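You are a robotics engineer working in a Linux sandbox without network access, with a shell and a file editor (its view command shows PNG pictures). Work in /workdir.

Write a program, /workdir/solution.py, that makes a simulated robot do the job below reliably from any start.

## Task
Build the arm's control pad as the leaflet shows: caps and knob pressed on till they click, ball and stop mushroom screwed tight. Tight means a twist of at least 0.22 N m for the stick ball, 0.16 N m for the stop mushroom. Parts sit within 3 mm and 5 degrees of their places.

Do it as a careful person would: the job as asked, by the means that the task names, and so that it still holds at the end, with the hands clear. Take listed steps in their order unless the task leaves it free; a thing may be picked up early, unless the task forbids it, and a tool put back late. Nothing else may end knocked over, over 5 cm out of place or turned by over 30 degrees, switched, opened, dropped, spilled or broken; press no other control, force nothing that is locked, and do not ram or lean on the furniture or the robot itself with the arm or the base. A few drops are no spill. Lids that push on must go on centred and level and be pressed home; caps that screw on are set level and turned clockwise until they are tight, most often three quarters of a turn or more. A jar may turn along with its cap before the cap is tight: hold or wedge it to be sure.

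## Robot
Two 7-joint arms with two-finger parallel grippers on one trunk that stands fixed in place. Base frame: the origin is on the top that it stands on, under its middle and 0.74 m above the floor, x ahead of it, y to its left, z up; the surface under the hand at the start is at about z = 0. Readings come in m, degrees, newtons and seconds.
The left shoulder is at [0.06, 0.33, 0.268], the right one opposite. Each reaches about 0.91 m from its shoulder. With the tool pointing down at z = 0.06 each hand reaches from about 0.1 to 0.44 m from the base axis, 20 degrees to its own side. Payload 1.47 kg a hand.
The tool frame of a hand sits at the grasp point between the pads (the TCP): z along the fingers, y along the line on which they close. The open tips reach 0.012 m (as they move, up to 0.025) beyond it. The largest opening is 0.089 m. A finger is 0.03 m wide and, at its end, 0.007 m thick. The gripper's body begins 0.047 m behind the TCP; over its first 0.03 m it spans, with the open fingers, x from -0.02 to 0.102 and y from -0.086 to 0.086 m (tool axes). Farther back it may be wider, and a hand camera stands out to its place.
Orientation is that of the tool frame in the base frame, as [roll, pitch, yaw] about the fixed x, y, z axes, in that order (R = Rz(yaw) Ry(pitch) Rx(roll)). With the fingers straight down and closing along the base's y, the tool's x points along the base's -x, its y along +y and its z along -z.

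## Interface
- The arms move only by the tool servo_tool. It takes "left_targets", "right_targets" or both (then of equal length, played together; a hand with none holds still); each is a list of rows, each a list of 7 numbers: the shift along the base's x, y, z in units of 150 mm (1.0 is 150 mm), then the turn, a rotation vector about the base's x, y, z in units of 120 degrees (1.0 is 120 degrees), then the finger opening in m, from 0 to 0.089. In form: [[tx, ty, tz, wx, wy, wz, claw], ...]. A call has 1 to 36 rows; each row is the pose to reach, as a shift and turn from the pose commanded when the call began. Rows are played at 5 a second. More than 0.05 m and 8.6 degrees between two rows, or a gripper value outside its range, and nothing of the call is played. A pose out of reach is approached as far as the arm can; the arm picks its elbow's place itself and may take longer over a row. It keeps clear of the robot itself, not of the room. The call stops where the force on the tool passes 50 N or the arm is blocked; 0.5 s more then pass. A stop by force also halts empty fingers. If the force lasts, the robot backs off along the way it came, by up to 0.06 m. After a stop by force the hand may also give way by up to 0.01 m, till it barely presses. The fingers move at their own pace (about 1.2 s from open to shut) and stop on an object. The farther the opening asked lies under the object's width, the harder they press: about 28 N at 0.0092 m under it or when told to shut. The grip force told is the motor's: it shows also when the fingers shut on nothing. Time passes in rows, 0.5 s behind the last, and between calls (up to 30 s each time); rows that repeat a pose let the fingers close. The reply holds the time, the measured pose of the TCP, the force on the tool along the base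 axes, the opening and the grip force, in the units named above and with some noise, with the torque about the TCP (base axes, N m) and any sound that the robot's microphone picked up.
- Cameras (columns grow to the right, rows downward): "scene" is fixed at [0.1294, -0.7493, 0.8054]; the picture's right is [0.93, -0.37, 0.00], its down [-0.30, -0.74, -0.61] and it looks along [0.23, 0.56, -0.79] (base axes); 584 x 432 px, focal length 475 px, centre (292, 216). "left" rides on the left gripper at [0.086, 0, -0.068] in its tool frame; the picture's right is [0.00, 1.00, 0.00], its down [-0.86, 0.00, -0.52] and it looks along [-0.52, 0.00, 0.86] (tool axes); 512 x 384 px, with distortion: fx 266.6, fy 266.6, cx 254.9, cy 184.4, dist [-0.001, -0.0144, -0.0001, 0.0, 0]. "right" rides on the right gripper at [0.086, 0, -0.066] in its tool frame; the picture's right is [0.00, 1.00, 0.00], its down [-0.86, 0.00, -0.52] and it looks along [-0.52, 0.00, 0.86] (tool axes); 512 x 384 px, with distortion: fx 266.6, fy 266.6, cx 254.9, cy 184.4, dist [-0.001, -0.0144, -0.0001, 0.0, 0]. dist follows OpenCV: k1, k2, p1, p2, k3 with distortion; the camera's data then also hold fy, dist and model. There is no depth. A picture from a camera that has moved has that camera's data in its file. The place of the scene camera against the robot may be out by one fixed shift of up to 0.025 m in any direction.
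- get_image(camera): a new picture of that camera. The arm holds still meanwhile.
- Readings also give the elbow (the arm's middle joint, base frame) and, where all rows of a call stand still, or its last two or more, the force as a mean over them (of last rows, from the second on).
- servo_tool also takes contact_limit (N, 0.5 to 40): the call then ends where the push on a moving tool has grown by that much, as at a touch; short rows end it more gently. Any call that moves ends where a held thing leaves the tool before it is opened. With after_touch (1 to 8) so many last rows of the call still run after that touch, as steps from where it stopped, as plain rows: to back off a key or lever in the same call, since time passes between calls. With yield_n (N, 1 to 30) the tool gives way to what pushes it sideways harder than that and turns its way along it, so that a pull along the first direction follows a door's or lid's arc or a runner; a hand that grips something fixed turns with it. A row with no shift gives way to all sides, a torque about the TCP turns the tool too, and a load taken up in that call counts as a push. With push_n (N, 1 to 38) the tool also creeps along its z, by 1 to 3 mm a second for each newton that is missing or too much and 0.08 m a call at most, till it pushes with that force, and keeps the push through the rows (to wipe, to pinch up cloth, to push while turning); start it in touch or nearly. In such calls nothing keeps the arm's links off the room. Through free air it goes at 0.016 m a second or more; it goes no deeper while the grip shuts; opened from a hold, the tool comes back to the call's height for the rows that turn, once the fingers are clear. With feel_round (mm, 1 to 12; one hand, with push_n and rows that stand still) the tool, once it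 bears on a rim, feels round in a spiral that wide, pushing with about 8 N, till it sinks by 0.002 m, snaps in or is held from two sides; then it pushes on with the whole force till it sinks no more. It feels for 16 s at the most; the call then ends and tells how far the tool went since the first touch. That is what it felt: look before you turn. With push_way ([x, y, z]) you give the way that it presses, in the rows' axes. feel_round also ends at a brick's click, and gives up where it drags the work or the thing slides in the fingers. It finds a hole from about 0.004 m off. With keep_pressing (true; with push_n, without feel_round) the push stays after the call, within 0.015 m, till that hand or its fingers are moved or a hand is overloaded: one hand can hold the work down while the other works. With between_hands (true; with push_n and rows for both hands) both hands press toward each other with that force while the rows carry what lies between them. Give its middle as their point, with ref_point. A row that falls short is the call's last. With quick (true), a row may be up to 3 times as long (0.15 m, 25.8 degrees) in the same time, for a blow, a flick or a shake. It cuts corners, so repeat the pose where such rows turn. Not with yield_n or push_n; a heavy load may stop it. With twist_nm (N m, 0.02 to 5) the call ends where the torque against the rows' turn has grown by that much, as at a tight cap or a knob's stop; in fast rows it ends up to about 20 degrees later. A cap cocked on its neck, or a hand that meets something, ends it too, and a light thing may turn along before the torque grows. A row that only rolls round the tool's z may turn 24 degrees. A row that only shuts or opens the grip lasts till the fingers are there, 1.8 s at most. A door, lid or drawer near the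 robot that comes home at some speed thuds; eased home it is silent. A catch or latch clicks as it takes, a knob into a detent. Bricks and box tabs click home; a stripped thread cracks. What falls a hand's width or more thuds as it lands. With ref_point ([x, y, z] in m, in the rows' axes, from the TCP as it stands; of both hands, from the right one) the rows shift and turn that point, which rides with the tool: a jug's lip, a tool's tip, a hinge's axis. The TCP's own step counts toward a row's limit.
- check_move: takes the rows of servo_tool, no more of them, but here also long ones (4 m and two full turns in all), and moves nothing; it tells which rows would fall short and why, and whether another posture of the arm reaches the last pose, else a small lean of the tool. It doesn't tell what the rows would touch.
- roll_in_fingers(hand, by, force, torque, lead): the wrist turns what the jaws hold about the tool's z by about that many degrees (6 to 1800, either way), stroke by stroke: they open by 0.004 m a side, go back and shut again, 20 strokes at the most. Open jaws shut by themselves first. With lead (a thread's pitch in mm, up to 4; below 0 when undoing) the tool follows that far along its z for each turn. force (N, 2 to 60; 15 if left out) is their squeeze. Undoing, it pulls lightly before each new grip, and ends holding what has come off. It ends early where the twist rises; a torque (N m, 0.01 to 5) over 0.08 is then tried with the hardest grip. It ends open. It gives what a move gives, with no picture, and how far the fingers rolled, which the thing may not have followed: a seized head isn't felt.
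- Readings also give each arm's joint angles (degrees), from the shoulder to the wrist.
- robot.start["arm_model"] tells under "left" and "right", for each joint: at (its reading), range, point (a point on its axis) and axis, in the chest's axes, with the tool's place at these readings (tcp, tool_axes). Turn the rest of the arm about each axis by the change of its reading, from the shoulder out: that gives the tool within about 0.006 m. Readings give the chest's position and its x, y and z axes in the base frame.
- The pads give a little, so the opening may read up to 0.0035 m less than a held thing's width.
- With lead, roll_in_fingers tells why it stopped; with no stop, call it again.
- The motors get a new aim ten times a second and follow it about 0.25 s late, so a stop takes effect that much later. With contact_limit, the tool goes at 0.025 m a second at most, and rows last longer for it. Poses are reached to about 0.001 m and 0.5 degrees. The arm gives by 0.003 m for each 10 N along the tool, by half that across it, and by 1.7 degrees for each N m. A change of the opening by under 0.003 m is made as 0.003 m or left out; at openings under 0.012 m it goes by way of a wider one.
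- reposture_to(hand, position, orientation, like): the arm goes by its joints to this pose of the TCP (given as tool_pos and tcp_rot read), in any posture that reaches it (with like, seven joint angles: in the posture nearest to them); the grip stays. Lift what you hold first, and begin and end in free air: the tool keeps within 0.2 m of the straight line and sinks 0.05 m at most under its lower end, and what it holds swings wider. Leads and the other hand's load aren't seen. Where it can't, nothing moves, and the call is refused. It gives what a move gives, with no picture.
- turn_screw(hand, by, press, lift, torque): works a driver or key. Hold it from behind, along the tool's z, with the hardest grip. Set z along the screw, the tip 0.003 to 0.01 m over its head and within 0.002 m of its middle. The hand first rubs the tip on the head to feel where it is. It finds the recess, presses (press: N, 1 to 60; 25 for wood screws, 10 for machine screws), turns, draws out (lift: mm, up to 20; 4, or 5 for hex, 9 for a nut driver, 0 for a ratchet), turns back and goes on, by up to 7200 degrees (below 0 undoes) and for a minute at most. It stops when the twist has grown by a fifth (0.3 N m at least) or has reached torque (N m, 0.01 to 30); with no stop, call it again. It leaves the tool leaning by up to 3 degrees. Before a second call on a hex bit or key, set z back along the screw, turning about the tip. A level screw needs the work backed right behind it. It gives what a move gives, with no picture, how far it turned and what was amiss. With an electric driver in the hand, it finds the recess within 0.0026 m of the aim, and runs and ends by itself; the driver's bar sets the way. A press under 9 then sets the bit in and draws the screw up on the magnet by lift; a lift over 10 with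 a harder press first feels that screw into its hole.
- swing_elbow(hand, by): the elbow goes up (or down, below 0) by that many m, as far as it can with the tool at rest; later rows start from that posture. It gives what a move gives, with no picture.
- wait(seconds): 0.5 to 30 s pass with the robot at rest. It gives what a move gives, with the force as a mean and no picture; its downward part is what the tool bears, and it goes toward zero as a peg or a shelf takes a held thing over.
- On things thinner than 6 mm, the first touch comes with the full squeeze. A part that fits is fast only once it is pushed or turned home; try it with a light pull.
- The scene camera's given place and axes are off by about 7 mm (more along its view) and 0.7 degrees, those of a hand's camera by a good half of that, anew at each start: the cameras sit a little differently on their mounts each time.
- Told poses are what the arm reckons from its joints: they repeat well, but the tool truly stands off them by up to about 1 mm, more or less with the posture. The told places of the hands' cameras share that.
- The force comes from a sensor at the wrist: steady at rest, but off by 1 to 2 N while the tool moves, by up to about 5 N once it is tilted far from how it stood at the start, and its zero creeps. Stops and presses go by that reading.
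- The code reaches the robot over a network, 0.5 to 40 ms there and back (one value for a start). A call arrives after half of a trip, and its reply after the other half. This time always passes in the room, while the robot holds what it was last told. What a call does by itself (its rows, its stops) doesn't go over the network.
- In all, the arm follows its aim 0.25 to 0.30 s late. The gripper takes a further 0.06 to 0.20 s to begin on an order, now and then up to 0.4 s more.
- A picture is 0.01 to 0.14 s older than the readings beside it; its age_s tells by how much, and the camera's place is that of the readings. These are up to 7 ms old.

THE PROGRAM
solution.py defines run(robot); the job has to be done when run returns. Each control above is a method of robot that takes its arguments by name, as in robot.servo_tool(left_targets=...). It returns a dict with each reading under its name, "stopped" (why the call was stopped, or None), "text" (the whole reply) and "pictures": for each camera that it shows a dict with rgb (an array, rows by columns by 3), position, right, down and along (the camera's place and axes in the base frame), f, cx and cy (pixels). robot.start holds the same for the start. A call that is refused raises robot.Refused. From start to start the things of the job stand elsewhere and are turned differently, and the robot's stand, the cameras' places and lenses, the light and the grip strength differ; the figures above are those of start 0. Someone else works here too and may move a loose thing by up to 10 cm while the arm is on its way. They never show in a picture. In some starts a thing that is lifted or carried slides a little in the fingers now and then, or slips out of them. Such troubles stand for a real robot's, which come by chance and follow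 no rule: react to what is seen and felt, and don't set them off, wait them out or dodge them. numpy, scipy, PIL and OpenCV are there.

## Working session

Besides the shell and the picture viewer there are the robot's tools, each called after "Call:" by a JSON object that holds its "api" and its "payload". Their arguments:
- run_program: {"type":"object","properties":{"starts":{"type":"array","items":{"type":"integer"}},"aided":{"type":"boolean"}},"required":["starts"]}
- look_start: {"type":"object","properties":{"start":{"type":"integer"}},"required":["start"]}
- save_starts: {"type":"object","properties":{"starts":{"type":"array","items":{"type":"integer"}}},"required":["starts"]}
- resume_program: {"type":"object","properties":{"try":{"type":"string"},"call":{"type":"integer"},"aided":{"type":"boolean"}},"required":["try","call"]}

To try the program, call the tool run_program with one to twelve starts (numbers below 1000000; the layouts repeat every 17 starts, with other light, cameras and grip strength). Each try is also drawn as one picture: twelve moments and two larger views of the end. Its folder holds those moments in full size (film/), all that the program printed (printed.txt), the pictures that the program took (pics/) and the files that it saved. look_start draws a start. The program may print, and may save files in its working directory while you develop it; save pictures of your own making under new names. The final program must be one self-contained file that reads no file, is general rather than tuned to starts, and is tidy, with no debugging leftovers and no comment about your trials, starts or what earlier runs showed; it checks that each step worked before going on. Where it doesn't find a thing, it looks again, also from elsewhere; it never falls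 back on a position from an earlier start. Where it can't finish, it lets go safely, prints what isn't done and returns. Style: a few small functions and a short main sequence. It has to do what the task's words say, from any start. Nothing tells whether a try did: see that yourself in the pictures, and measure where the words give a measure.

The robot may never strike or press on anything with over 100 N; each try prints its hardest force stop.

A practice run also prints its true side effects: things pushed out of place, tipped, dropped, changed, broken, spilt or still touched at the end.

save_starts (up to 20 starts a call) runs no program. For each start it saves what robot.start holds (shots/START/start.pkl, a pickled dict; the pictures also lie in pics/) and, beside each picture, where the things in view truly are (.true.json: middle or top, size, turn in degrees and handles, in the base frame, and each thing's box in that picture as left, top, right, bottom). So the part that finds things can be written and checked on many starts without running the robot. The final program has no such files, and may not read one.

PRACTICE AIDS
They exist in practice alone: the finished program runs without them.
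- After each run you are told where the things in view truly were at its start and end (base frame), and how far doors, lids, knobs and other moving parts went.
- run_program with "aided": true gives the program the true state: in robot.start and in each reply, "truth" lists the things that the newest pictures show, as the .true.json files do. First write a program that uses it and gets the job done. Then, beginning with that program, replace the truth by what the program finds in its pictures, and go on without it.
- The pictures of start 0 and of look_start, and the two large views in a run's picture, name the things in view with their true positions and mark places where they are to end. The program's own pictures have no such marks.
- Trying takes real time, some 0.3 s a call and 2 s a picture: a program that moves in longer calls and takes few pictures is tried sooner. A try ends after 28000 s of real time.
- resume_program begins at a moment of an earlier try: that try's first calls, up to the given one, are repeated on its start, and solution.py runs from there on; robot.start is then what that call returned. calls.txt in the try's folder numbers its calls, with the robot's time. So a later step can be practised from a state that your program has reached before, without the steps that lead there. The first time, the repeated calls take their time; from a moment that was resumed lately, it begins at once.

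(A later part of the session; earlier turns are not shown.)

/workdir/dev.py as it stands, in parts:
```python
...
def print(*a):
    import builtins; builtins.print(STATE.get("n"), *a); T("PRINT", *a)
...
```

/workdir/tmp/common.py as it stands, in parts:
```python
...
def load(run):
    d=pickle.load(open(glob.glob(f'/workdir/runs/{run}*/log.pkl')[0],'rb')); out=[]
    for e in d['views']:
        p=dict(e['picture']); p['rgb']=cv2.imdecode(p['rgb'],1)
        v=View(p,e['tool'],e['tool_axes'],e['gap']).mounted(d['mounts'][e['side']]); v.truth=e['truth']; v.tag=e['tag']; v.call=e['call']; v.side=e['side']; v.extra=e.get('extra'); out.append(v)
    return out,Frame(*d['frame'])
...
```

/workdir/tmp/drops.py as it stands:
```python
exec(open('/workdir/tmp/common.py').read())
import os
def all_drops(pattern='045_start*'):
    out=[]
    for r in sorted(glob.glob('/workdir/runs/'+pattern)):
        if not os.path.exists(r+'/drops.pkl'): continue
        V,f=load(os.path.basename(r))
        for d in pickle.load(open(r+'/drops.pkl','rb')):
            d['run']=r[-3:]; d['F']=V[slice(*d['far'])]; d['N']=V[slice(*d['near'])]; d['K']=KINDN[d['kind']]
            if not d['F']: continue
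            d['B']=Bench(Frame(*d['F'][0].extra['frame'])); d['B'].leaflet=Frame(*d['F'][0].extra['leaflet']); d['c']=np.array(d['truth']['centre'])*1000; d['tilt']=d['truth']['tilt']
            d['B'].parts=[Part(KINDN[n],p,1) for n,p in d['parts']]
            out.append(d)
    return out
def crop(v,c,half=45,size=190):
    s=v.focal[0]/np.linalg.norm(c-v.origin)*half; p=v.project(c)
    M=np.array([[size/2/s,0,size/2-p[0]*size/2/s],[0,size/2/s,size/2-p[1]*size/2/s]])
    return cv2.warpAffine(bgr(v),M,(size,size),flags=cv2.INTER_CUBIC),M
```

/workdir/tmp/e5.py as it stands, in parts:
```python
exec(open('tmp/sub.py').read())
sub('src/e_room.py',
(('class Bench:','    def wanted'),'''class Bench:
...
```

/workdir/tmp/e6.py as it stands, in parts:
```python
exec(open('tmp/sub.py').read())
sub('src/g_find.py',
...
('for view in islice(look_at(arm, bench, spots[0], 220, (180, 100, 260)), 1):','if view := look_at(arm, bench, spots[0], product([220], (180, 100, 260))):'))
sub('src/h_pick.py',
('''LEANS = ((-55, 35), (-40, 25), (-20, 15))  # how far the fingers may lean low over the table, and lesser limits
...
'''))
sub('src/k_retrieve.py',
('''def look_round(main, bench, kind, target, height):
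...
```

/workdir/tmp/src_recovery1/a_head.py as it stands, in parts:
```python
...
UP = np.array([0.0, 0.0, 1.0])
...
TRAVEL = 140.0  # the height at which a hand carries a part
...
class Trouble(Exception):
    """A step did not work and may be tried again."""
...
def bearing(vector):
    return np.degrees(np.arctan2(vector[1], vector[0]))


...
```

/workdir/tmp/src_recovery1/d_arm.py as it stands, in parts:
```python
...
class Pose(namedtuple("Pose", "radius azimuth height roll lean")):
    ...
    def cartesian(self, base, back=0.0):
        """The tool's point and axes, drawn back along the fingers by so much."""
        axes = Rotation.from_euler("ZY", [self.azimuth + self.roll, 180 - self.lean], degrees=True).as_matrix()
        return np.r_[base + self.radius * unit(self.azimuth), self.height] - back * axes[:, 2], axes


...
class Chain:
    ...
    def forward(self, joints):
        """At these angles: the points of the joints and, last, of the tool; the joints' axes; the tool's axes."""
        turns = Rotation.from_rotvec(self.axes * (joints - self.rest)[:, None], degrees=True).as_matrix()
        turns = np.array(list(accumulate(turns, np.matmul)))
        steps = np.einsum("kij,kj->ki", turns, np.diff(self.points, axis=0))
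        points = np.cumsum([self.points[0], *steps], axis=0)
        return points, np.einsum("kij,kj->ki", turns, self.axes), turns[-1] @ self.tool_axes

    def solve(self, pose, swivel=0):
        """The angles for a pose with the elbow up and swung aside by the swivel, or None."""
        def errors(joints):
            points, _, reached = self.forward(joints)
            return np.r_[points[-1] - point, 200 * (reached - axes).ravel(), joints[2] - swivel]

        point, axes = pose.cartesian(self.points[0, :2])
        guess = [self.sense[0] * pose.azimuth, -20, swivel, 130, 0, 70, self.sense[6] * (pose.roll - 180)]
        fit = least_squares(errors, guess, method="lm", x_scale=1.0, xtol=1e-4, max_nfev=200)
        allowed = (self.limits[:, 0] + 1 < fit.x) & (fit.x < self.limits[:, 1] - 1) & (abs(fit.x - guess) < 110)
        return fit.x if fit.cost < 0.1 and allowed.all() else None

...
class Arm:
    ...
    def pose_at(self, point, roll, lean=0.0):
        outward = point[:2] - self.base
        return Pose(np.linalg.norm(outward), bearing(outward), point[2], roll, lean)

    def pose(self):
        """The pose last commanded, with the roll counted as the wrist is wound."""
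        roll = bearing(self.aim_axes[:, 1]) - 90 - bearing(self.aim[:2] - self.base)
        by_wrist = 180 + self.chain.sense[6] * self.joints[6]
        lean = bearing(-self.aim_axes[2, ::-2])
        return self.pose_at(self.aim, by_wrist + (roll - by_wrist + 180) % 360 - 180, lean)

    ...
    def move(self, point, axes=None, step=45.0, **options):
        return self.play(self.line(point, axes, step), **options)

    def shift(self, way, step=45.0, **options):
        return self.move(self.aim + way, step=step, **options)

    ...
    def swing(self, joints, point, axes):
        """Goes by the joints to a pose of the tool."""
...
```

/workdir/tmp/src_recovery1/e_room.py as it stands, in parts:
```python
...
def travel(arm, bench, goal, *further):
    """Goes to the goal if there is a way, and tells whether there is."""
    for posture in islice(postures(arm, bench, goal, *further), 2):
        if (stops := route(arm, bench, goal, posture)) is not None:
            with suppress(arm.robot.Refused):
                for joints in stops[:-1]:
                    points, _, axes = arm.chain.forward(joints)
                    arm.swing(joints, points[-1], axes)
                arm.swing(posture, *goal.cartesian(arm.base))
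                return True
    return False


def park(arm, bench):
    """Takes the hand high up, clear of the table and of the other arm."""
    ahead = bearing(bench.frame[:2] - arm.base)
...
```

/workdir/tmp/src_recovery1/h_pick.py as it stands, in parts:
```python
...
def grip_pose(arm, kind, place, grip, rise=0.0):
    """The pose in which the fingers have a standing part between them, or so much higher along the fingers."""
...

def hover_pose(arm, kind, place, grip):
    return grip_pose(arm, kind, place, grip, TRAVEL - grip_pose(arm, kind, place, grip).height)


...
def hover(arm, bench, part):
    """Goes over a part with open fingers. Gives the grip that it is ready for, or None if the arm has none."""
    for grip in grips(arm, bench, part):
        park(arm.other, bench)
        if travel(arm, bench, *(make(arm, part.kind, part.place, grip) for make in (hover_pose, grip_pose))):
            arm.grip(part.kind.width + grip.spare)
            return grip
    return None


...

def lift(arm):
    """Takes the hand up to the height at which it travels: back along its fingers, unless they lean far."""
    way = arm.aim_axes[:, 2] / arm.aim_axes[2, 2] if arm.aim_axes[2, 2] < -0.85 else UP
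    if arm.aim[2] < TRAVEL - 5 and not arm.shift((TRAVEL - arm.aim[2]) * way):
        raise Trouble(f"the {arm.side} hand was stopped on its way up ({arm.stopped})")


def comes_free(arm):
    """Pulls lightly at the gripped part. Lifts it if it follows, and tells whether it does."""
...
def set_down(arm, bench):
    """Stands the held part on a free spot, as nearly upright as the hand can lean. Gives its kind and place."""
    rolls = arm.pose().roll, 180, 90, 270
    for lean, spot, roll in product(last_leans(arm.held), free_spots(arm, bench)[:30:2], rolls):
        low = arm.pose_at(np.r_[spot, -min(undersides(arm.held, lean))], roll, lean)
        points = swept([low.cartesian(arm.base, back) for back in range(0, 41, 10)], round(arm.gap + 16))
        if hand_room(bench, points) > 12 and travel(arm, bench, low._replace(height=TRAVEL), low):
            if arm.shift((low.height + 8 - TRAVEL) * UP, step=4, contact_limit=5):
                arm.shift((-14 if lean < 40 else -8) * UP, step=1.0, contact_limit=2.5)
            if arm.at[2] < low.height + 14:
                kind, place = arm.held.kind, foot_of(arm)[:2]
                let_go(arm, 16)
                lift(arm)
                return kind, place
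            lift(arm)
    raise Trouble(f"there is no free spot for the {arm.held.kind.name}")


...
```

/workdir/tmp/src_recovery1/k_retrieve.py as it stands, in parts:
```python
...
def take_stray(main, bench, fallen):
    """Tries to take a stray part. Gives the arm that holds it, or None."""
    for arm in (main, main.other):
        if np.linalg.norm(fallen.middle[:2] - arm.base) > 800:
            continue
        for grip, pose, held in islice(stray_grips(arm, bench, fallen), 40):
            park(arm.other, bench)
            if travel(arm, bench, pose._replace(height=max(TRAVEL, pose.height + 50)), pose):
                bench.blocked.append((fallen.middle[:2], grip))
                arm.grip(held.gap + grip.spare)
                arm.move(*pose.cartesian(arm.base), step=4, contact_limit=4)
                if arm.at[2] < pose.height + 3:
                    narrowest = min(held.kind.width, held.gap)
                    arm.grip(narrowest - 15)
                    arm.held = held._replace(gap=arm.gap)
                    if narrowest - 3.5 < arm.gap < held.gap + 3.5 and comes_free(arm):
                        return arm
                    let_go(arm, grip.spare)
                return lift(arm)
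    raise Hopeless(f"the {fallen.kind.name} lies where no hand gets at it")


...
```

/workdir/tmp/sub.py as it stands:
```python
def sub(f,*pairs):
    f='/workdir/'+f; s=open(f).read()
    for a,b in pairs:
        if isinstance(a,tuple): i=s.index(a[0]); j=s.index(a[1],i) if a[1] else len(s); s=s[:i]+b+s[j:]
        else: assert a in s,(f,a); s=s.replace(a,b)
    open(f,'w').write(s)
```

```bash
cd /workdir; tail -45 runs/049_start801/trace.txt | cut -c1-260
```

```text
      J [ 33. -58. -26. 172. -42.  49.  14.] off [ 0.21 -0.41  0.4 ]
191 281 r retrieve/take_stray T [ 25.2  -1.4 139.9] f [ 0.7 -1.5  0. ] tz -0.12 g 88.8 tilt 30.2  
      J [ 53. -65. -53. 175. -80.  51.  64.] off [ 0.44  0.18 -0.1 ]
192 283 r retrieve/take_stray/grip T [ 25.1  -1.5 139.5] f [ 0.7 -1.4 -0. ] tz -0.12 g 46.0 tilt 30.2  right joints allow a turn about the tool's z of: [140.0, -240.0]
193 287 r retrieve/take_stray T [25.4 -1.6 72.3] f [ 0.7 -1.6  0. ] tz -0.13 g 46.0 tilt 30.1 contact=4  right joints allow a turn about the tool's z of: [100.0, -360.0]
194 288 r retrieve/take_stray/grip T [26.  -1.5 73.4] f [ 1.6 -0.9  2.6] tz -0.12 g 31.2 tilt 30.0  right joints allow a turn about the tool's z of: [100.0, -360.0]
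195 291 r retrieve/take_stray/comes_free F [25.5  5.7 46.4] f [ 0.5 -1.5 -0.3] tz -0.12 g 31.2 tilt 29.9 contact=3.5  right joints allow a turn about the tool's z of: [100.0, -360.0]
196 294 r retrieve/take_stray/comes_free F [25.5  5.  76.7] f [ 0.3 -1.6 -0.4] tz -0.13 g 31.2 tilt 29.9 contact=5  right joints allow a turn about the tool's z of: [100.0, -240.0]
197 295 r take_stray/comes_free/lift F [ 25.9 -12.6 107.3] f [ 0.5 -1.6 -0.3] tz -0.12 g 31.2 tilt 30.0  right joints allow a turn about the tool's z of: [120.0, -240.0]
198 297 r retrieve/set_down/set_down F [156.7 -44.7 106.3] f [ 0.3 -1.3  0.2] tz -0.1 g 31.2 tilt 23.0  
      J [ 16. -69. -40. 179. -59.  54.  51.] off [ 0.46 -0.94 -0.18]
199 298 r retrieve/set_down/set_down F [ 240.  -120.6  107. ] f [-0.5 -0.9  0.7] tz -0.07 g 31.2 tilt 16.3  
      J [-18. -67. -28. 179. -39.  55.  39.] off [-0.29 -0.45  0.3 ]
200 304 r retrieve/set_down/set_down F [ 239.8 -119.2    8. ] f [-0.3 -0.9  0.4] tz -0.06 g 31.2 tilt 16.3 contact=5  right joints allow a turn about the tool's z of: [110.0, -240.0]
201 306 r retrieve/set_down/set_down F [ 239.8 -119.3    4.1] f [-0.2 -0.9  1.2] tz -0.06 g 31.2 tilt 16.3 contact=2.5 row 6 (): touch by as much as was asked; the commanded pose now lies o right joints allow a turn about the tool's z of: [110.0, -240.0]
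202 308 r set_down/let_go/grip T [ 240.3 -119.    37.3] f [-0.5 -0.9  0.8] tz -0.06 g 47.3 tilt 16.3  right joints allow a turn about the tool's z of: [110.0, -240.0]
203 308 r set_down/set_down/lift T [ 237.4 -122.1   48.3] f [-0.4 -0.8  0.6] tz -0.07 g 47.5 tilt 16.3  right hand out of reach, approached as far as the arm can: row 1 (row 1: the arm would meet the robot's body; short by 0.024 m and 0.0 degrees) | right join
PRINT Trying again: the right hand was stopped on its way up (None).
204 309 r recover/lift T [ 237.5 -122.    48.3] f [-0.5 -0.9  0.7] tz -0.07 g 47.5 tilt 16.3  right hand out of reach, approached as far as the arm can: row 1 (row 1: the arm would meet the robot's body; short by 0.032 m and 0.0 degrees) | right joints allow a
PRINT Trying again: the right hand was stopped on its way up (None).
205 310 r recover/lift T [ 237.4 -122.    48.3] f [-0.4 -0.9  0.6] tz -0.07 g 47.5 tilt 16.3  right hand out of reach, approached as far as the arm can: row 1 (row 1: the arm would meet the robot's body; short by 0.032 m and 0.0 degrees) | right joints allow a
PRINT Trying again: the right hand was stopped on its way up (None).
206 311 r recover/lift T [ 237.5 -122.    48.3] f [-0.5 -1.   0.7] tz -0.08 g 47.5 tilt 16.3  right hand out of reach, approached as far as the arm can: row 1 (row 1: the arm would meet the robot's body; short by 0.032 m and 0.0 degrees) | right joints allow a
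PRINT Trying again: the right hand was stopped on its way up (None).
207 312 r recover/lift T [ 237.5 -122.    48.3] f [-0.4 -0.9  0.4] tz -0.07 g 47.5 tilt 16.3  right hand out of reach, approached as far as the arm can: row 1 (row 1: the arm would meet the robot's body; short by 0.032 m and 0.0 degrees) | right joints allow a
PRINT Trying again: the right hand was stopped on its way up (None).
208 312 r recover/lift T [ 237.5 -122.    48.3] f [-0.5 -0.9  0.7] tz -0.07 g 47.5 tilt 16.3  right hand out of reach, approached as far as the arm can: row 1 (row 1: the arm would meet the robot's body; short by 0.032 m and 0.0 degrees) | right joints allow a
PRINT Trying again: the right hand was stopped on its way up (None).
209 313 r recover/lift T [ 237.5 -122.    48.3] f [-0.5 -0.9  0.6] tz -0.07 g 47.5 tilt 16.3  right hand out of reach, approached as far as the arm can: row 1 (row 1: the arm would meet the robot's body; short by 0.032 m and 0.0 degrees) | right joints allow a
PRINT Trying again: the right hand was stopped on its way up (None).
210 314 r recover/lift T [ 237.5 -122.    48.3] f [-0.5 -0.9  0.5] tz -0.07 g 47.5 tilt 16.3  right hand out of reach, approached as far as the arm can: row 1 (row 1: the arm would meet the robot's body; short by 0.032 m and 0.0 degrees) | right joints allow a
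PRINT Trying again: the right hand was stopped on its way up (None).
211 315 r recover/lift T [ 237.5 -122.    48.3] f [-0.5 -1.   0.7] tz -0.07 g 47.5 tilt 16.3  right hand out of reach, approached as far as the arm can: row 1 (row 1: the arm would meet the robot's body; short by 0.032 m and 0.0 degrees) | right joints allow a
PRINT Trying again: the right hand was stopped on its way up (None).
212 315 r recover/lift T [ 237.5 -122.    48.3] f [-0.5 -0.9  0.6] tz -0.07 g 47.5 tilt 16.3  right hand out of reach, approached as far as the arm can: row 1 (row 1: the arm would meet the robot's body; short by 0.032 m and 0.0 degrees) | right joints allow a
PRINT Trying again: the right hand was stopped on its way up (None).
213 316 r recover/lift T [ 237.5 -122.    48.3] f [-0.5 -1.   0.5] tz -0.08 g 47.5 tilt 16.3  right hand out of reach, approached as far as the arm can: row 1 (row 1: the arm would meet the robot's body; short by 0.032 m and 0.0 degrees) | right joints allow a
PRINT Trying again: the right hand was stopped on its way up (None).
PRINT Stopped: the white cap does not get home on the HOME post. Not done: white cap on HOME, purple cap on SLOW, green cap on GRIP, amber cap on DROP, blue cap on TURN, knob on SPEED, collar on STOP, mushroom on STOP, dust disc on MOVE, sleeve on MOVE, ball o
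214 317 r stand_clear/recover/lift T [ 237.5 -122.    48.3] f [-0.5 -0.9  0.7] tz -0.07 g 47.5 tilt 16.3  right hand out of reach, approached as far as the arm can: row 1 (row 1: the arm would meet the robot's body; short by 0.032 m and 0.0 degrees) | right jo
215 318 r stand_clear T [ 237.5 -122.    48.3] f [-0.5 -1.   0.7] tz -0.08 g 47.5 tilt 16.3  right hand out of reach, approached as far as the arm can: row 1 (row 1: the arm would meet the robot's body; short by 0.038 m and 0.0 degrees) | right joints allow a 
216 320 r stand_clear/park T [349.5  60.6 432.1] f [-0.5 -2.5  0.6] tz -0.34 g 47.3 tilt 51.4  
      J [  7. -48. -35. 138. -45.  35.  32.] off [-1.22 -1.23 -1.2 ]
217 322 r stand_clear/park T [ -4.3  17.9 899.5] f [-1.2 -1.8 -0.8] tz -0.29 g 47.3 tilt 99.9  
      J [ 15. -39.   0.  96.  -0.  24.   0.] off [ 0.4  -0.24 -0.5 ]
```

```bash
cd /workdir; grep -n "^327\|^33[0-9] \|GRIP\|SET" runs/049_start804/trace.txt | cut -c1-220 | tail -24; grep -c refused runs/049_start804/trace.txt; grep refused runs/049_start804/trace.txt | head -5 | cut -c1-250;  grep refused runs/049_start804/trace.txt | cut -c1-80 | sort | uniq -c | sort -rn | head
```

```text
95:==== STEP ring GRIP [ 317.22  162.02 -134.52]
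111:   SET ring upright 20 lean 20 [-232.  -94.    0.]
260:   SET white cap upright 0 lean 0 [-241.  -90.    0.]
356:==== STEP green cap GRIP [ 317.61  161.95 -134.56]
372:   SET green cap upright -10 lean -10 [-239.  -94.    0.]
422:   GRIP left Grip(roll=np.float64(30.0), lean=-55, shift=-7, spare=16) roll 33 upright 125 foot [ 1.19  0.   16.47]
439:   SET green cap upright 125 lean 35 [-233.  -95.    0.]
466:327 LOOK 77 find_stray/look_round/look_at
468:   GRIP left Grip(roll=np.float64(187.20000000000002), lean=-45, shift=0, spare=16) roll 177 upright 45 foot [ 7.07  0.   29.28]
469:   GRIP left Grip(roll=np.float64(187.20000000000002), lean=-30, shift=0, spare=16) roll 177 upright 60 foot [ 8.66  0.   24.21]
473:330 506 l retrieve/take_stray T [-217.5 -104.4   30.5] f [ 0.6 -0.3 -2. ] tz -0.02 g 45.5 tilt 30.3 contact=4  left joints allow a turn about the tool's z of: [260.0, -180.0]
474:331 507 l retrieve/take_stray/grip T [-217.5 -104.4   30.4] f [ 0.4 -0.3 -2. ] tz -0.02 g 29.6 tilt 30.3  left joints allow a turn about the tool's z of: [260.0, -180.0]
475:332 510 l retrieve/take_stray/comes_free F [-232.5  -92.7   21.2] f [ 0.   0.2 -1.9] tz 0.01 g 29.6 tilt 30.3 contact=3.5  left joints allow a turn about the tool's z of: [260.0, -170.0]
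476:333 513 l retrieve/take_stray/comes_free F [-232.9  -92.9   51.1] f [ 0.2  0.  -1.6] tz 0.0 g 29.6 tilt 30.3 contact=5  left joints allow a turn about the tool's z of: [190.0, -270.0]
477:334 515 l take_stray/comes_free/lift F [-199.7 -118.1  122.7] f [ 0.3  0.4 -2.2] tz 0.02 g 29.6 tilt 30.1  left joints allow a turn about the tool's z of: [80.0, -350.0]
4009:PRINT Stopped: the green cap does not get home on the GRIP post. Not done: green cap on GRIP, amber cap on DROP, blue cap on TURN, knob on SPEED, collar on STOP, mushroom on STOP, dust disc on MOVE, sleeve on MOVE, 
3840
refused reposture_to it found no way there; nothing moved [ 35. -24. -29. 149.  71.   1. -67.] [0.54 0.33 0.27] from 
refused reposture_to it found no way there; nothing moved [ 25. -23. -19. 149.  69.   1. -66.] [0.54 0.33 0.28] from 
refused reposture_to it found no way there; nothing moved [ 34. -24. -29. 149.  72.   1. -67.] [0.54 0.33 0.26] from 
refused reposture_to it found no way there; nothing moved [ 25. -23. -19. 149.  70.   1. -65.] [0.54 0.34 0.28] from 
refused reposture_to it found no way there; nothing moved [ 13. -24. -22. 154.  73.  10. -26.] [0.5  0.41 0.23] from 
     36 refused reposture_to it found no way there; nothing moved [ 35. -24. -29. 149.  
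     36 refused reposture_to it found no way there; nothing moved [ 32. -22. -29. 146.  
     36 refused reposture_to it found no way there; nothing moved [ 25. -27. -19. 152.  
     36 refused reposture_to it found no way there; nothing moved [ 23. -21. -19. 146.  
     36 refused reposture_to it found no way there; nothing moved [ 20. -32. -19. 158.  
     36 refused reposture_to it found no way there; nothing moved [ 20. -24. -22. 152.  
     24 refused reposture_to it found no way there; nothing moved [ 36. -23. -29. 148.  
     24 refused reposture_to it found no way there; nothing moved [ 36. -21. -29. 144.  
     24 refused reposture_to it found no way there; nothing moved [ 35. -28. -29. 154.  
     24 refused reposture_to it found no way there; nothing moved [ 35. -23. -29. 147.  
```

```bash
cd /workdir; sed -n 466,486p runs/049_start804/trace.txt | cut -c1-260; sed -n 418,440p runs/049_start804/trace.txt | cut -c1-200; tail -14 runs/049_start804/trace.txt | cut -c1-230; python3 - <<'E'
import pickle
s=pickle.load(open([__import__('glob').glob('shots/*/start.pkl')][0][0],'rb'))
for k in ('left','right'):
    m=s['arm_model'][k]; print(m['at'], m['range'], m['axis'], m['point'], sep='\n')
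E
```

```text
327 LOOK 77 find_stray/look_round/look_at
PRINT fit 1.5  [-225  -99   15] t90 true 90 e1
   GRIP left Grip(roll=np.float64(187.20000000000002), lean=-45, shift=0, spare=16) roll 177 upright 45 foot [ 7.07  0.   29.28]
   GRIP left Grip(roll=np.float64(187.20000000000002), lean=-30, shift=0, spare=16) roll 177 upright 60 foot [ 8.66  0.   24.21]
328 498 l retrieve/take_stray T [-217.3 -105.   140.5] f [ 0.2  0.  -2. ] tz 0.01 g 88.4 tilt 29.8  
      J [ -9. -34.  -0. 176.   8.   8. -10.] off [-0.09  0.18  0.5 ]
329 500 l retrieve/take_stray/grip T [-217.4 -104.9  140.5] f [ 0.2  0.1 -2. ] tz 0.02 g 45.5 tilt 29.8  left joints allow a turn about the tool's z of: [220.0, -220.0]
330 506 l retrieve/take_stray T [-217.5 -104.4   30.5] f [ 0.6 -0.3 -2. ] tz -0.02 g 45.5 tilt 30.3 contact=4  left joints allow a turn about the tool's z of: [260.0, -180.0]
331 507 l retrieve/take_stray/grip T [-217.5 -104.4   30.4] f [ 0.4 -0.3 -2. ] tz -0.02 g 29.6 tilt 30.3  left joints allow a turn about the tool's z of: [260.0, -180.0]
332 510 l retrieve/take_stray/comes_free F [-232.5  -92.7   21.2] f [ 0.   0.2 -1.9] tz 0.01 g 29.6 tilt 30.3 contact=3.5  left joints allow a turn about the tool's z of: [260.0, -170.0]
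333 513 l retrieve/take_stray/comes_free F [-232.9  -92.9   51.1] f [ 0.2  0.  -1.6] tz 0.0 g 29.6 tilt 30.3 contact=5  left joints allow a turn about the tool's z of: [190.0, -270.0]
334 515 l take_stray/comes_free/lift F [-199.7 -118.1  122.7] f [ 0.3  0.4 -2.2] tz 0.02 g 29.6 tilt 30.1  left joints allow a turn about the tool's z of: [80.0, -350.0]
refused reposture_to it found no way there; nothing moved [ 35. -24. -29. 149.  71.   1. -67.] [0.54 0.33 0.27] from 
refused reposture_to it found no way there; nothing moved [ 25. -23. -19. 149.  69.   1. -66.] [0.54 0.33 0.28] from 
refused reposture_to it found no way there; nothing moved [ 34. -24. -29. 149.  72.   1. -67.] [0.54 0.33 0.26] from 
refused reposture_to it found no way there; nothing moved [ 25. -23. -19. 149.  70.   1. -65.] [0.54 0.34 0.28] from 
refused reposture_to it found no way there; nothing moved [ 13. -24. -22. 154.  73.  10. -26.] [0.5  0.41 0.23] from 
refused reposture_to it found no way there; nothing moved [ 18. -31. -19. 158.  85.  -6. -52.] [0.47 0.42 0.24] from 
refused reposture_to it found no way there; nothing moved [ 35. -22. -29. 146.  71.   2. -67.] [0.55 0.33 0.28] from 
refused reposture_to it found no way there; nothing moved [ 26. -21. -19. 146.  68.   2. -65.] [0.55 0.32 0.29] from 
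refused reposture_to it found no way there; nothing moved [ 35. -22. -29. 146.  72.   2. -67.] [0.55 0.33 0.28] from 
295 417 l find_stray/look_round/look_at T [-169.7  -16.7  135.7] f [ 0.6  1.  -0.4] tz 0.01 g 88.4 tilt 0.1  
      J [  3. -12.   2. 146.   0.  46. 135.] off [0.65 0.12 0.7 ]
296 LOOK 69 find_stray/look_round/look_at
PRINT fit 2.6  [-171  -25   10] t180 true 180 e0
   GRIP left Grip(roll=np.float64(30.0), lean=-55, shift=-7, spare=16) roll 33 upright 125 foot [ 1.19  0.   16.47]
297 427 l retrieve/take_stray T [-180.   -23.2  127.3] f [ 0.  -0.9 -0.4] tz 0.06 g 88.4 tilt 27.6  
      J [  2.   9.  -4. 122.  10.  75. -15.] off [0.71 0.4  0.19]
298 430 l retrieve/take_stray T [-184.9  -21.3  140.2] f [-0.2  0.4 -0.6] tz 0.06 g 88.4 tilt 54.9  
      J [ -10.   30.    1.   99.   17.  103. -163.] off [ 0.22 -0.17  0.2 ]
299 432 l retrieve/take_stray/grip T [-185.3  -21.2  140.4] f [-0.5  0.3 -0.5] tz 0.05 g 45.2 tilt 54.9  left joints allow a turn about the tool's z of: [20.0, -360.0]
300 438 l retrieve/take_stray T [-185.   -21.6   28.5] f [-0.3  0.4 -0.2] tz 0.05 g 45.2 tilt 54.9 contact=4  left joints allow a turn about the tool's z of: [70.0, -360.0]
301 440 l retrieve/take_stray/grip T [-185.   -21.6   28.4] f [-0.1  0.4 -0.1] tz 0.05 g 29.6 tilt 54.9  left joints allow a turn about the tool's z of: [70.0, -360.0]
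302 443 l retrieve/take_stray/comes_free F [-171.1  -25.5   26.9] f [-0.4  0.3 -0.4] tz 0.04 g 29.6 tilt 54.9 contact=3.5  left joints allow a turn about the tool's z of: [70.0, -360.0]
303 446 l retrieve/take_stray/comes_free F [-171.3  -25.8   57.8] f [-0.8  0.2  0. ] tz 0.03 g 29.6 tilt 54.9 contact=5  left joints allow a turn about the tool's z of: [10.0, -360.0]
304 447 l take_stray/comes_free/lift F [-171.7  -25.8  131.9] f [-0.7 -0.1 -0.1] tz 0.01 g 29.6 tilt 55.0  left joints allow a turn about the tool's z of: [20.0, -360.0]
305 451 l retrieve/set_down/set_down F [-233.   -94.7  125.6] f [ 0.4 -0.4  0.1] tz 0.04 g 29.6 tilt 35.0  
      J [ -9.  16.  -1. 112.   0.  87.  -0.] off [ 0.04 -0.06 -0.2 ]
306 457 l retrieve/set_down/set_down F [-233.4  -94.4   23. ] f [ 0.5 -0.5 -0.2] tz 0.06 g 29.6 tilt 34.9 contact=5  left joints allow a turn about the tool's z of: [220.0, -220.0]
307 460 l retrieve/set_down/set_down F [-233.3  -94.8   15.3] f [-0.1 -0.5  0.3] tz 0.06 g 29.6 tilt 34.9 contact=2.5 row 10 (): touch by as much as was asked; the commanded pose now lies  left joints
308 461 l set_down/let_go/grip T [-240.2  -90.1   29.4] f [ 0.1 -0.4 -0. ] tz 0.05 g 46.4 tilt 34.9  left joints allow a turn about the tool's z of: [220.0, -220.0]
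309 463 l set_down/set_down/lift T [-240.2  -90.3  140.7] f [ 0.4 -0.5  0.2] tz 0.06 g 46.4 tilt 35.0  left joints allow a turn about the tool's z of: [180.0, -180.0]
   SET green cap upright 125 lean 35 [-233.  -95.    0.]
310 465 l look_round/look_at/grip T [-240.3  -90.2  140.3] f [ 0.5 -0.4 -0. ] tz 0.05 g 88.4 tilt 35.0  left joints allow a turn about the tool's z of: [180.0, -180.0]
refused reposture_to it found no way there; nothing moved [ 26. -26. -19. 151.  70.  -6. -66.] [0.53 0.35 0.29] from 
refused reposture_to it found no way there; nothing moved [ 38. -29. -29. 156.  65. -11. -90.] [0.51 0.34 0.26] from 
refused reposture_to it found no way there; nothing moved [ 28. -29. -19. 156.  66. -11. -91.] [0.51 0.35 0.29] from 
refused reposture_to it found no way there; nothing moved [ 21. -23. -22. 151.  63.   4. -15.] [0.53 0.37 0.25] from 
refused reposture_to it found no way there; nothing moved [  6. -23.  -7. 151.  64.   5. -16.] [0.53 0.38 0.27] from 
4175 824 l stand_clear F [-201.1 -117.6   13.5] f [1.  0.4 5.7] tz 0.03 g 29.3 tilt 30.3 contact=4 row 30 (): touch by as much as was asked; the commanded pose now lies  left joints allow a turn about the tool's z of: [10.0, -350.
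4176 826 l stand_clear/let_go/grip T [-185.6 -129.5   30.1] f [ 0.1  0.3 -2.7] tz 0.01 g 45.5 tilt 30.3  left joints allow a turn about the tool's z of: [10.0, -350.0]
4177 828 l stand_clear T [-185.7 -129.8  198.9] f [ 0.   0.1 -2.2] tz -0.02 g 45.5 tilt 30.0  left joints allow a turn about the tool's z of: [70.0, -350.0]
4178 829 l stand_clear/park T [-285.5   17.   510.5] f [-2.8  0.8 -2.1] tz 0.19 g 45.5 tilt 80.2  
      J [ 38. -38. -19. 134.  88. -18. -83.] off [ 0.62 -0.28 -0.21]
4179 831 l stand_clear/park T [-150.5   55.6  788. ] f [-3.5  0.4 -1.8] tz 0.14 g 45.5 tilt 102.7  
      J [ 37. -39. -10. 115.  42.   2. -40.] off [-0.2  -0.15  1.03]
4180 833 l stand_clear/park T [ -4.6  22.5 899.8] f [-3.4  1.1 -2.3] tz 0.13 g 45.5 tilt 99.7  
      J [ 32. -39.   0.  95.   0.  24.  -0.] off [ 0.31 -0.1  -0.2 ]
[19.76, 16.8, 20.09, 85.36, -5.84, 78.92, -139.8]
[[-175.0, 175.0], [-116.0, 118.0], [-175.0, 175.0], [-3.0, 181.0], [-175.0, 175.0], [-95.0, 178.0], [-175.0, 175.0]]
[[0.0, 0.0, -1.0], [0.3382, 0.9411, 0.0], [-0.2721, 0.0978, -0.9573], [0.627, 0.7727, -0.0993], [-0.7496, 0.6331, 0.1932], [0.6453, 0.7639, 0.0005], [0.0005, -0.0011, 1.0]]
[[0.06, 0.33, 0.0], [0.06, 0.33, 0.0], [0.1397, 0.3014, 0.2805], [0.178, 0.2684, 0.2663], [0.4512, 0.048, 0.2757], [0.4512, 0.048, 0.2757], [0.5092, -0.001, 0.1787]]
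[-66.81, -25.02, 37.75, 130.83, 16.0, 70.17, 142.71]
[[-175.0, 175.0], [-116.0, 118.0], [-175.0, 175.0], [-3.0, 181.0], [-175.0, 175.0], [-95.0, 178.0], [-175.0, 175.0]]
[[0.0, 0.0, 1.0], [0.9192, 0.3937, 0.0], [-0.1665, 0.3888, 0.9062], [0.5085, 0.8212, -0.2589], [0.7481, -0.5702, -0.3394], [0.6063, 0.7953, 0.0004], [0.0002, 0.0003, -1.0]]
[[0.06, -0.33, 0.0], [0.06, -0.33, 0.0], [0.0112, -0.2161, 0.2655], [0.0556, -0.238, 0.2831], [0.3448, -0.4317, 0.2369], [0.3448, -0.4317, 0.2369], [0.4053, -0.4777, 0.1399]]
```

View /workdir/runs/049_start804/film.png

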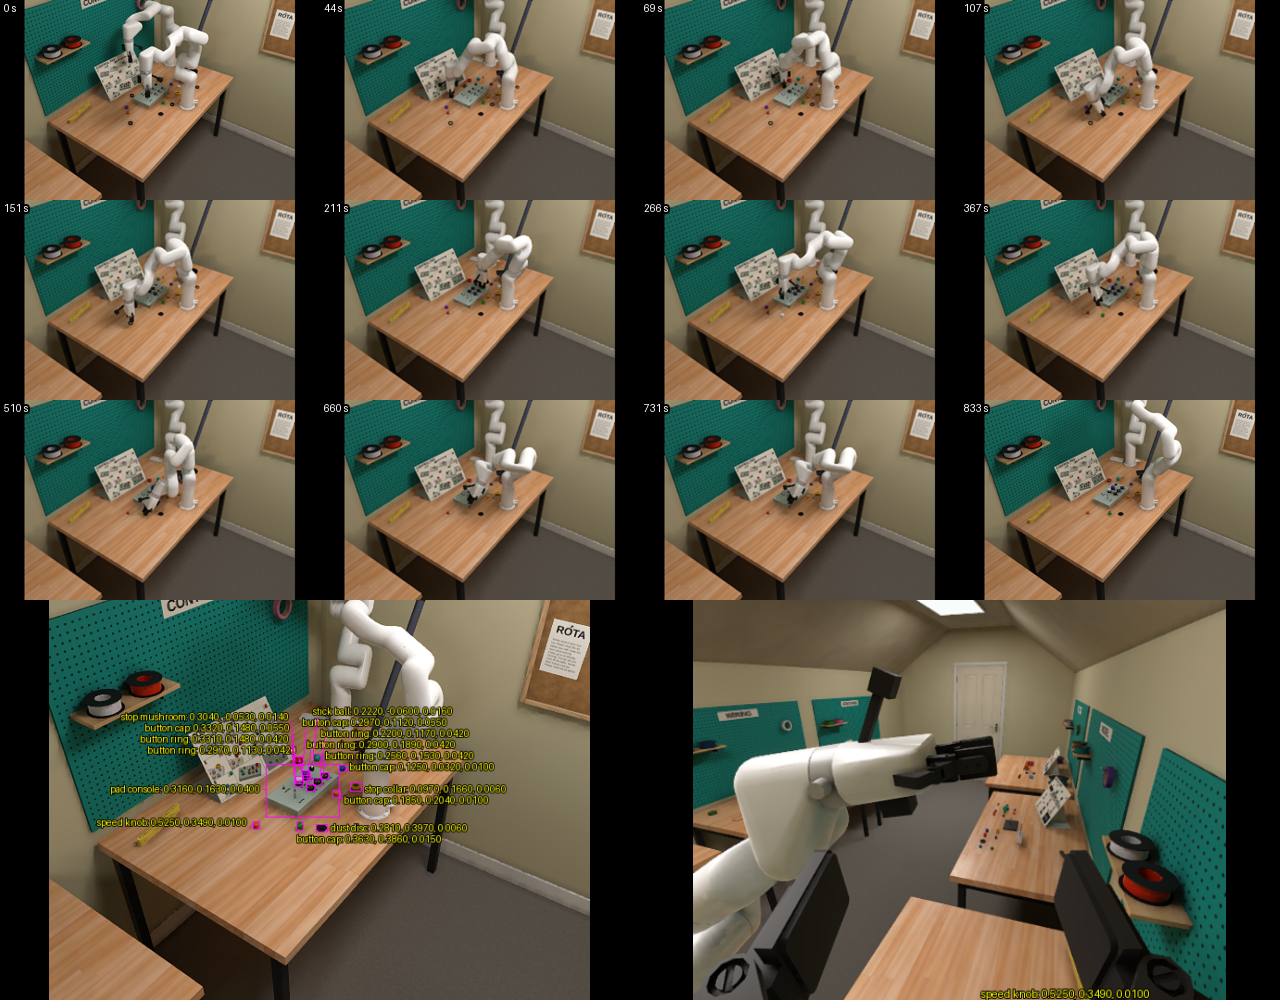

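```bash
cd /workdir; cat > tmp/t60.py <<'E'
import glob,re,collections,numpy as np
D=collections.defaultdict(list)
for f in glob.glob('runs/0[34]*/trace.txt'):
    L=open(f).read().split('\n')
    for a,b in zip(L,L[1:]):
        if b.strip().startswith('J ['):
            j=np.array(b.split('[')[1].split(']')[0].split(),float); w=a.split()
            if len(w)>3: D[w[3].split('/')[-1]].append(j)
for k,v in D.items():
    v=np.array(v); print(k,len(v),'J4>170',(v[:,3]>170).sum(),'>175',(v[:,3]>175).sum(),'max',v[:,3].max(),'| |J6|<15',(abs(v[:,5])<15).sum(),'<25',(abs(v[:,5])<25).sum(),'min',v[:,5].min())
E
python3 tmp/t60.py; grep -c refused runs/0[34]*/trace.txt | grep -v ":0"; grep -h "out of reach" runs/0[34]*/trace.txt | awk '{print $4}' | sort | uniq -c
```

```text
park 297 J4>170 3 >175 0 max 174.0 | |J6|<15 1 <25 142 min -18.0
find_console 135 J4>170 0 >175 0 max 142.0 | |J6|<15 0 <25 0 min 68.0
calibrate 536 J4>170 0 >175 0 max 165.0 | |J6|<15 0 <25 0 min 44.0
hover 1483 J4>170 30 >175 0 max 174.0 | |J6|<15 0 <25 0 min 29.0
set_down 443 J4>170 5 >175 3 max 179.0 | |J6|<15 1 <25 1 min 14.0
go_over 1723 J4>170 0 >175 0 max 169.0 | |J6|<15 0 <25 0 min 46.0
drop_it 77 J4>170 0 >175 0 max 170.0 | |J6|<15 0 <25 0 min 46.0
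look_at 3527 J4>170 49 >175 16 max 180.0 | |J6|<15 0 <25 0 min 32.0
take_stray 170 J4>170 12 >175 4 max 177.0 | |J6|<15 2 <25 7 min 5.0
search 1008 J4>170 9 >175 0 max 174.0 | |J6|<15 0 <25 0 min 36.0
_run 820 J4>170 16 >175 0 max 175.0 | |J6|<15 0 <25 0 min 45.0
runs/035_start6/trace.txt:2
runs/045_start609/trace.txt:4
runs/046_start701/trace.txt:2
runs/047_start702/trace.txt:2
runs/047_start704/trace.txt:4
runs/047_start705/trace.txt:2
runs/047_start706/trace.txt:4
runs/047_start707/trace.txt:2
runs/048_start708/trace.txt:13
runs/048_start710/trace.txt:14
runs/048_start712/trace.txt:2
runs/049_start801/trace.txt:1
runs/049_start802/trace.txt:1
runs/049_start803/trace.txt:2
runs/049_start804/trace.txt:3840
      1 DROP:
      1 MOVE:
      6 TURN:
      8 _run
      3 fetch/take_any/take
     21 recover/lift
      1 retrieve/set_down/set_down
      1 set_down/set_down/lift
      2 stand_clear
      2 stand_clear/recover/lift
      1 take_any/take/lift
     11 the
```

```bash
cd /workdir; grep -n "^86[0-9] \|^8[7-9][0-9] LOOK\|SCAN" runs/049_start803/trace.txt | cut -c1-200 | sed -n 1,60p | tail -48; cat tmp/t51.py
```

```text
64:   SCAN [-0. 20.  0.] 4 [[-35.0, 15.0, 43.0], [-95.0, 129.0, 14.0], [-44.0, 128.0, 7.0]]
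126:   SCAN [ 30. 150.   0.] 4 [[-44.0, 128.0, 12.0]]
157:   SCAN [288. 181.   0.] 4 [[234.0, 166.0, 16.0], [162.0, 286.0, 18.0]]
203:   SCAN [  62. -108.    0.] 4 [[60.0, -156.0, 7.0], [-40.0, -173.0, 7.0]]
290:   SCAN [206.  25.   0.] 4 [[336.0, -51.0, 7.0]]
321:   SCAN [465.  56.   0.] 4 []
336:   SCAN [ 238. -233.    0.] 4 []
366:   SCAN [-52.  -6.   0.] 4 []
393:   SCAN [175. 283.   0.] 2 [[154.0, 336.0, 16.0], [234.0, 169.0, 9.0], [161.0, 305.0, 18.0]]
439:   SCAN [ 496. -202.    0.] 4 []
457:   SCAN [433. 314.   0.] 3 []
476:   SCAN [ -21. -264.    0.] 4 [[-100.0, -248.0, 7.0]]
1218:   SCAN [-85. -23.   0.] 4 [[-126.0, -71.0, 43.0]]
1319:860 1550 r take_any/take/grip T [204.4 -56.4  33.5] f [-0.4 -0.2  0.3] tz 0.01 g 15.7 tilt 0.2  right joints allow a turn about the tool's z of: [160.0, -220.0]
1320:861 1551 r take_any/take/lift F [204.6 -57.4 106.6] f [-0.4 -0.2 -0. ] tz 0.01 g 15.7 tilt 0.2  right joints allow a turn about the tool's z of: [240.0, -240.0]
1321:862 1552 r go_over/drop_it F [135.5 -49.5 106.4] f [-0.2  0.   0.1] tz 0.01 g 15.7 tilt 0.1  
1323:863 1554 r go_over/drop_it T [-84.6 -23.3 140. ] f [-0.3 -0.2  0.4] tz 0.01 g 27.5 tilt 0.2 quick=True  right joints allow a turn about the tool's z of: [180.0, -220.0]
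1325:864 1556 r go_over/drop_it/grip F [-84.4 -23.5 106.5] f [-0.4 -0.3  0.3] tz 0.0 g 0.0 tilt 0.2  right joints allow a turn about the tool's z of: [180.0, -220.0]
1327:865 1559 r sits_on/go_over/go_over T [-85.5 -23.2 139.8] f [-0.4  0.1  0.2] tz 0.01 g 0.0 tilt 0.0  
1329:866 LOOK 233 sits_on/go_over/go_over
1331:867 1561 r look_round/look_at/grip T [-85.2 -23.3 139.8] f [-0.3  0.2  0.2] tz 0.01 g 88.8 tilt 0.1  right joints allow a turn about the tool's z of: [50.0, -350.0]
1332:868 1562 r guesses/look_round/look_at T [-54.8 -24.5 220.7] f [-0.   0.3  0.3] tz 0.0 g 88.8 tilt 0.0  
1334:869 LOOK 234 guesses/look_round/look_at
1337:871 LOOK 235 guesses/look_round/look_at
1340:873 LOOK 236 guesses/look_round/look_at
1343:875 LOOK 237 guesses/look_round/look_at
1344:   SCAN [-84. -23.   0.] 4 []
1349:878 LOOK 238 guesses/look_round/look_at
1352:880 LOOK 239 guesses/look_round/look_at
1355:882 LOOK 240 guesses/look_round/look_at
1358:884 LOOK 241 guesses/look_round/look_at
1359:   SCAN [174.   8.   0.] 4 [[58.0, -26.0, 48.0], [106.0, -25.0, 48.0], [60.0, 30.0, 50.0]]
1364:887 LOOK 242 find_stray/look_round/look_at
1367:889 LOOK 243 find_stray/look_round/look_at
1370:891 LOOK 244 find_stray/look_round/look_at
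1373:893 LOOK 245 find_stray/look_round/look_at
1379:896 LOOK 246 find_stray/look_round/look_at
1382:898 LOOK 247 find_stray/look_round/look_at
1419:   SCAN [ -53. -282.    0.] 4 [[-151.0, -330.0, 7.0]]
1451:   SCAN [-115.  235.    0.] 4 [[-233.0, 217.0, 7.0], [-10.0, 232.0, 7.0], [-108.0, 225.0, 7.0]]
1515:   SCAN [-342.  -55.    0.] 4 []
1532:   SCAN [ 205. -250.    0.] 4 []
1553:   SCAN [143. 266.   0.] 4 [[145.0, 241.0, 7.0], [51.0, 235.0, 7.0], [95.0, 238.0, 7.0]]
1619:   SCAN [-311. -313.    0.] 4 []
1638:   SCAN [-374.  203.    0.] 4 []
1657:   SCAN [432.  39.   0.] 4 []
1672:   SCAN [ 463. -219.    0.] 4 []
1690:   SCAN [401. 297.   0.] 3 []
exec(open('/workdir/tmp/drops.py').read())
V,f=load(sys.argv[1]); a,b=eval(sys.argv[2]); c=f.to_base(eval(sys.argv[3])); W=[v for v in V if a<=v.call<=b]
print([v.call for v in W])
sheet([crop(v,c,float(sys.argv[4]) if len(sys.argv)>4 else 60,240)[0] for v in W],4)
```

```bash
cd /workdir; export OMP_NUM_THREADS=1; python3 tmp/t51.py 049_start803 "(866,884)" "[18,-13,44]" 40; grep -h "out of reach" runs/0[34]*/trace.txt | grep "take_any/take" | cut -c1-300
```

```text
[866, 869, 871, 873, 875, 878, 880, 882, 884]
80 112 l fetch/take_any/take T [ -11.9 -191.7   63.5] f [0.8 0.3 0.5] tz -0.01 g 55.8 tilt 14.9 contact=5  left hand out of reach, approached as far as the arm can: row 2 (row 2: the arm would meet the robot's body; short by 0.005 m and 0.0 degrees) | left joints allow a turn about the tool's z of: 
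265 331 l fetch/take_any/take T [  36.4 -161.7   40.9] f [ 0.  -0.6 -0.2] tz 0.01 g 51.5 tilt 10.1 contact=5  left hand out of reach, approached as far as the arm can: row 9 (row 9: the arm would meet the robot's body; short by 0.003 m and 0.0 degrees) | left joints allow a turn about the tool's z o
154 230 l fetch/take_any/take T [  38.1 -269.3   41.7] f [-0.3  0.1  0.1] tz 0.01 g 56.0 tilt 20.0 contact=5  left hand out of reach, approached as far as the arm can: row 8 (row 8: the arm would meet the robot's body; short by 0.004 m and 0.0 degrees) | left joints allow a turn about the tool's z o
392 622 r take_any/take/lift F [ -46.3 -263.9   12. ] f [-0.   0.6  0.3] tz -0.05 g 30.0 tilt 29.7  right hand out of reach, approached as far as the arm can: row 1 (row 1: the arm would meet the robot's body; short by 0.024 m and 0.0 degrees) | right joints allow a turn about the tool's z of: [0.0,
```

View /workdir/tmp/a.png

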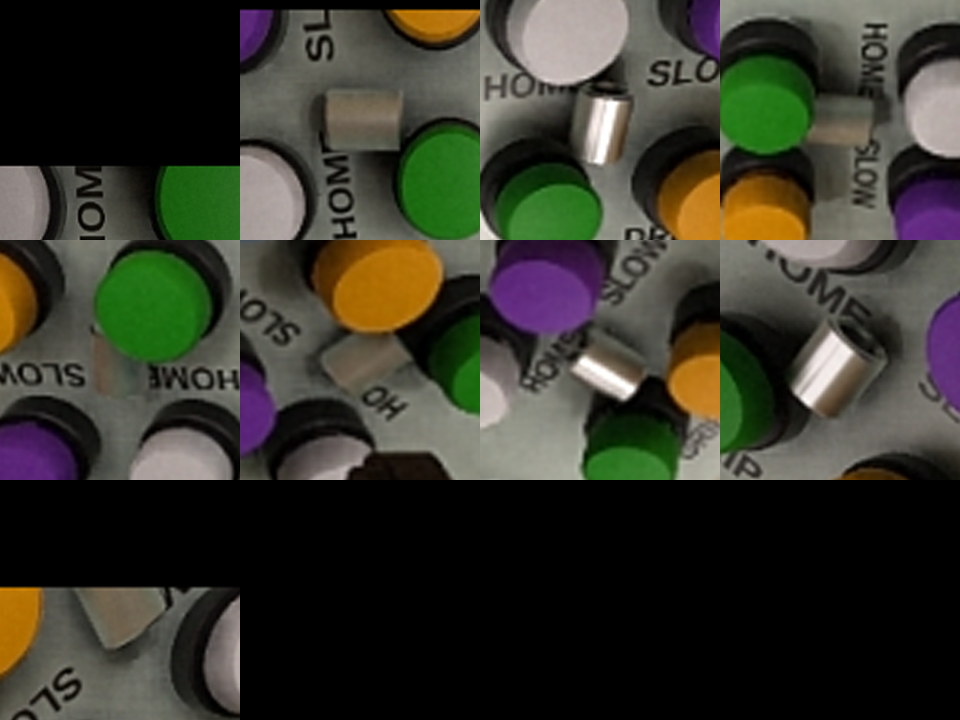

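```bash
cd /workdir; cat > tmp/e60.py <<'E'
exec(open('tmp/sub.py').read())
sub('src/d_arm.py',
('''        """The angles for a pose with the elbow up and swung aside by the swivel, or None."""''',
 '''        """The angles for a pose with the wrist bent and the elbow up, swung aside by the swivel, or None."""'''),
('''        return fit.x if fit.cost < 0.1 and allowed.all() else None''',
 '''        return fit.x if fit.cost < 0.1 and allowed.all() and fit.x[5] > 16 else None'''))
sub('src/e_room.py',
('''            with suppress(arm.robot.Refused):
                for joints in stops[:-1]:
                    points, _, axes = arm.chain.forward(joints)
                    arm.swing(joints, points[-1], axes)
                arm.swing(posture, *goal.cartesian(arm.base))
                return True
''','''            try:
                for joints in stops[:-1]:
                    points, _, axes = arm.chain.forward(joints)
                    arm.swing(joints, points[-1], axes)
                arm.swing(posture, *goal.cartesian(arm.base))
                return True
            except arm.robot.Refused:
                if arm.aim[2] < 200:
                    arm.shift(30 * UP)
'''))
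sub('src/h_pick.py',
('''def hover_pose(arm, kind, place, grip):
    return grip_pose(arm, kind, place, grip, TRAVEL - grip_pose(arm, kind, place, grip).height)
''','''def raised(point, axes):
    """The point at the height of travel from which the hand comes down: along its fingers, unless they lean far."""
    return point + (TRAVEL - point[2]) * (axes[:, 2] / axes[2, 2] if axes[2, 2] < -0.85 else UP)


def approach(arm, bench, pose):
    """Goes to where the hand can come down into this pose, if there is a way, and tells whether there is."""
    point = raised(*pose.cartesian(arm.base))
    aside = (pose.azimuth - bearing(point[:2] - arm.base) + 180) % 360 - 180
    return travel(arm, bench, arm.pose_at(point, pose.roll + aside, pose.lean), pose)


def lift(arm):
    """Takes the hand back up to the height of travel, as far as the arm can."""
    if arm.aim[2] < TRAVEL - 5 and not arm.move(raised(arm.aim, arm.aim_axes)) and arm.stopped:
        raise Trouble(f"the {arm.side} hand was stopped on its way up ({arm.stopped})")
'''),
('''        if travel(arm, bench, *(make(arm, part.kind, part.place, grip) for make in (hover_pose, grip_pose))):
''','''        if approach(arm, bench, grip_pose(arm, part.kind, part.place, grip)):
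'''),
('''def lift(arm):
    """Takes the hand up to the height at which it travels: back along its fingers, unless they lean far."""
    way = arm.aim_axes[:, 2] / arm.aim_axes[2, 2] if arm.aim_axes[2, 2] < -0.85 else UP
    if arm.aim[2] < TRAVEL - 5 and not arm.shift((TRAVEL - arm.aim[2]) * way):
        raise Trouble(f"the {arm.side} hand was stopped on its way up ({arm.stopped})")


''',''),
('''travel(arm, bench, low._replace(height=TRAVEL), low):
            if arm.shift((low.height + 8 - TRAVEL) * UP, step=4, contact_limit=5):''',
'''approach(arm, bench, low):
            if arm.move(low.cartesian(arm.base)[0] + 8 * UP, step=4, contact_limit=5):'''))
sub('src/k_retrieve.py',
('''travel(arm, bench, pose._replace(height=max(TRAVEL, pose.height + 50)), pose):''','''approach(arm, bench, pose):'''))
E
python3 tmp/e60.py; ./build.sh; grep -n "hover_pose" -r src dev.py tmp/dev_*.py; grep -n "stopped" runs/049_start801/calls.txt | tail -3; tail -30 runs/049_start801/calls.txt | cut -c1-160 | head -24
```

```text
1738 solution.py
187 275.8 s reposture_to
188 277.6 s reposture_to
189 279.3 s reposture_to
190 281.0 s reposture_to
191 282.8 s servo_tool
192 286.7 s servo_tool
193 288.3 s servo_tool
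194 291.3 s servo_tool
195 294.1 s servo_tool
196 295.0 s servo_tool
197 297.0 s reposture_to
198 298.5 s reposture_to
199 304.5 s servo_tool
200 306.3 s servo_tool
201 307.7 s servo_tool
202 308.4 s servo_tool
203 309.2 s servo_tool
204 310.0 s servo_tool
205 310.8 s servo_tool
206 311.5 s servo_tool
207 312.3 s servo_tool
208 313.1 s servo_tool
209 313.8 s servo_tool
210 314.6 s servo_tool
```

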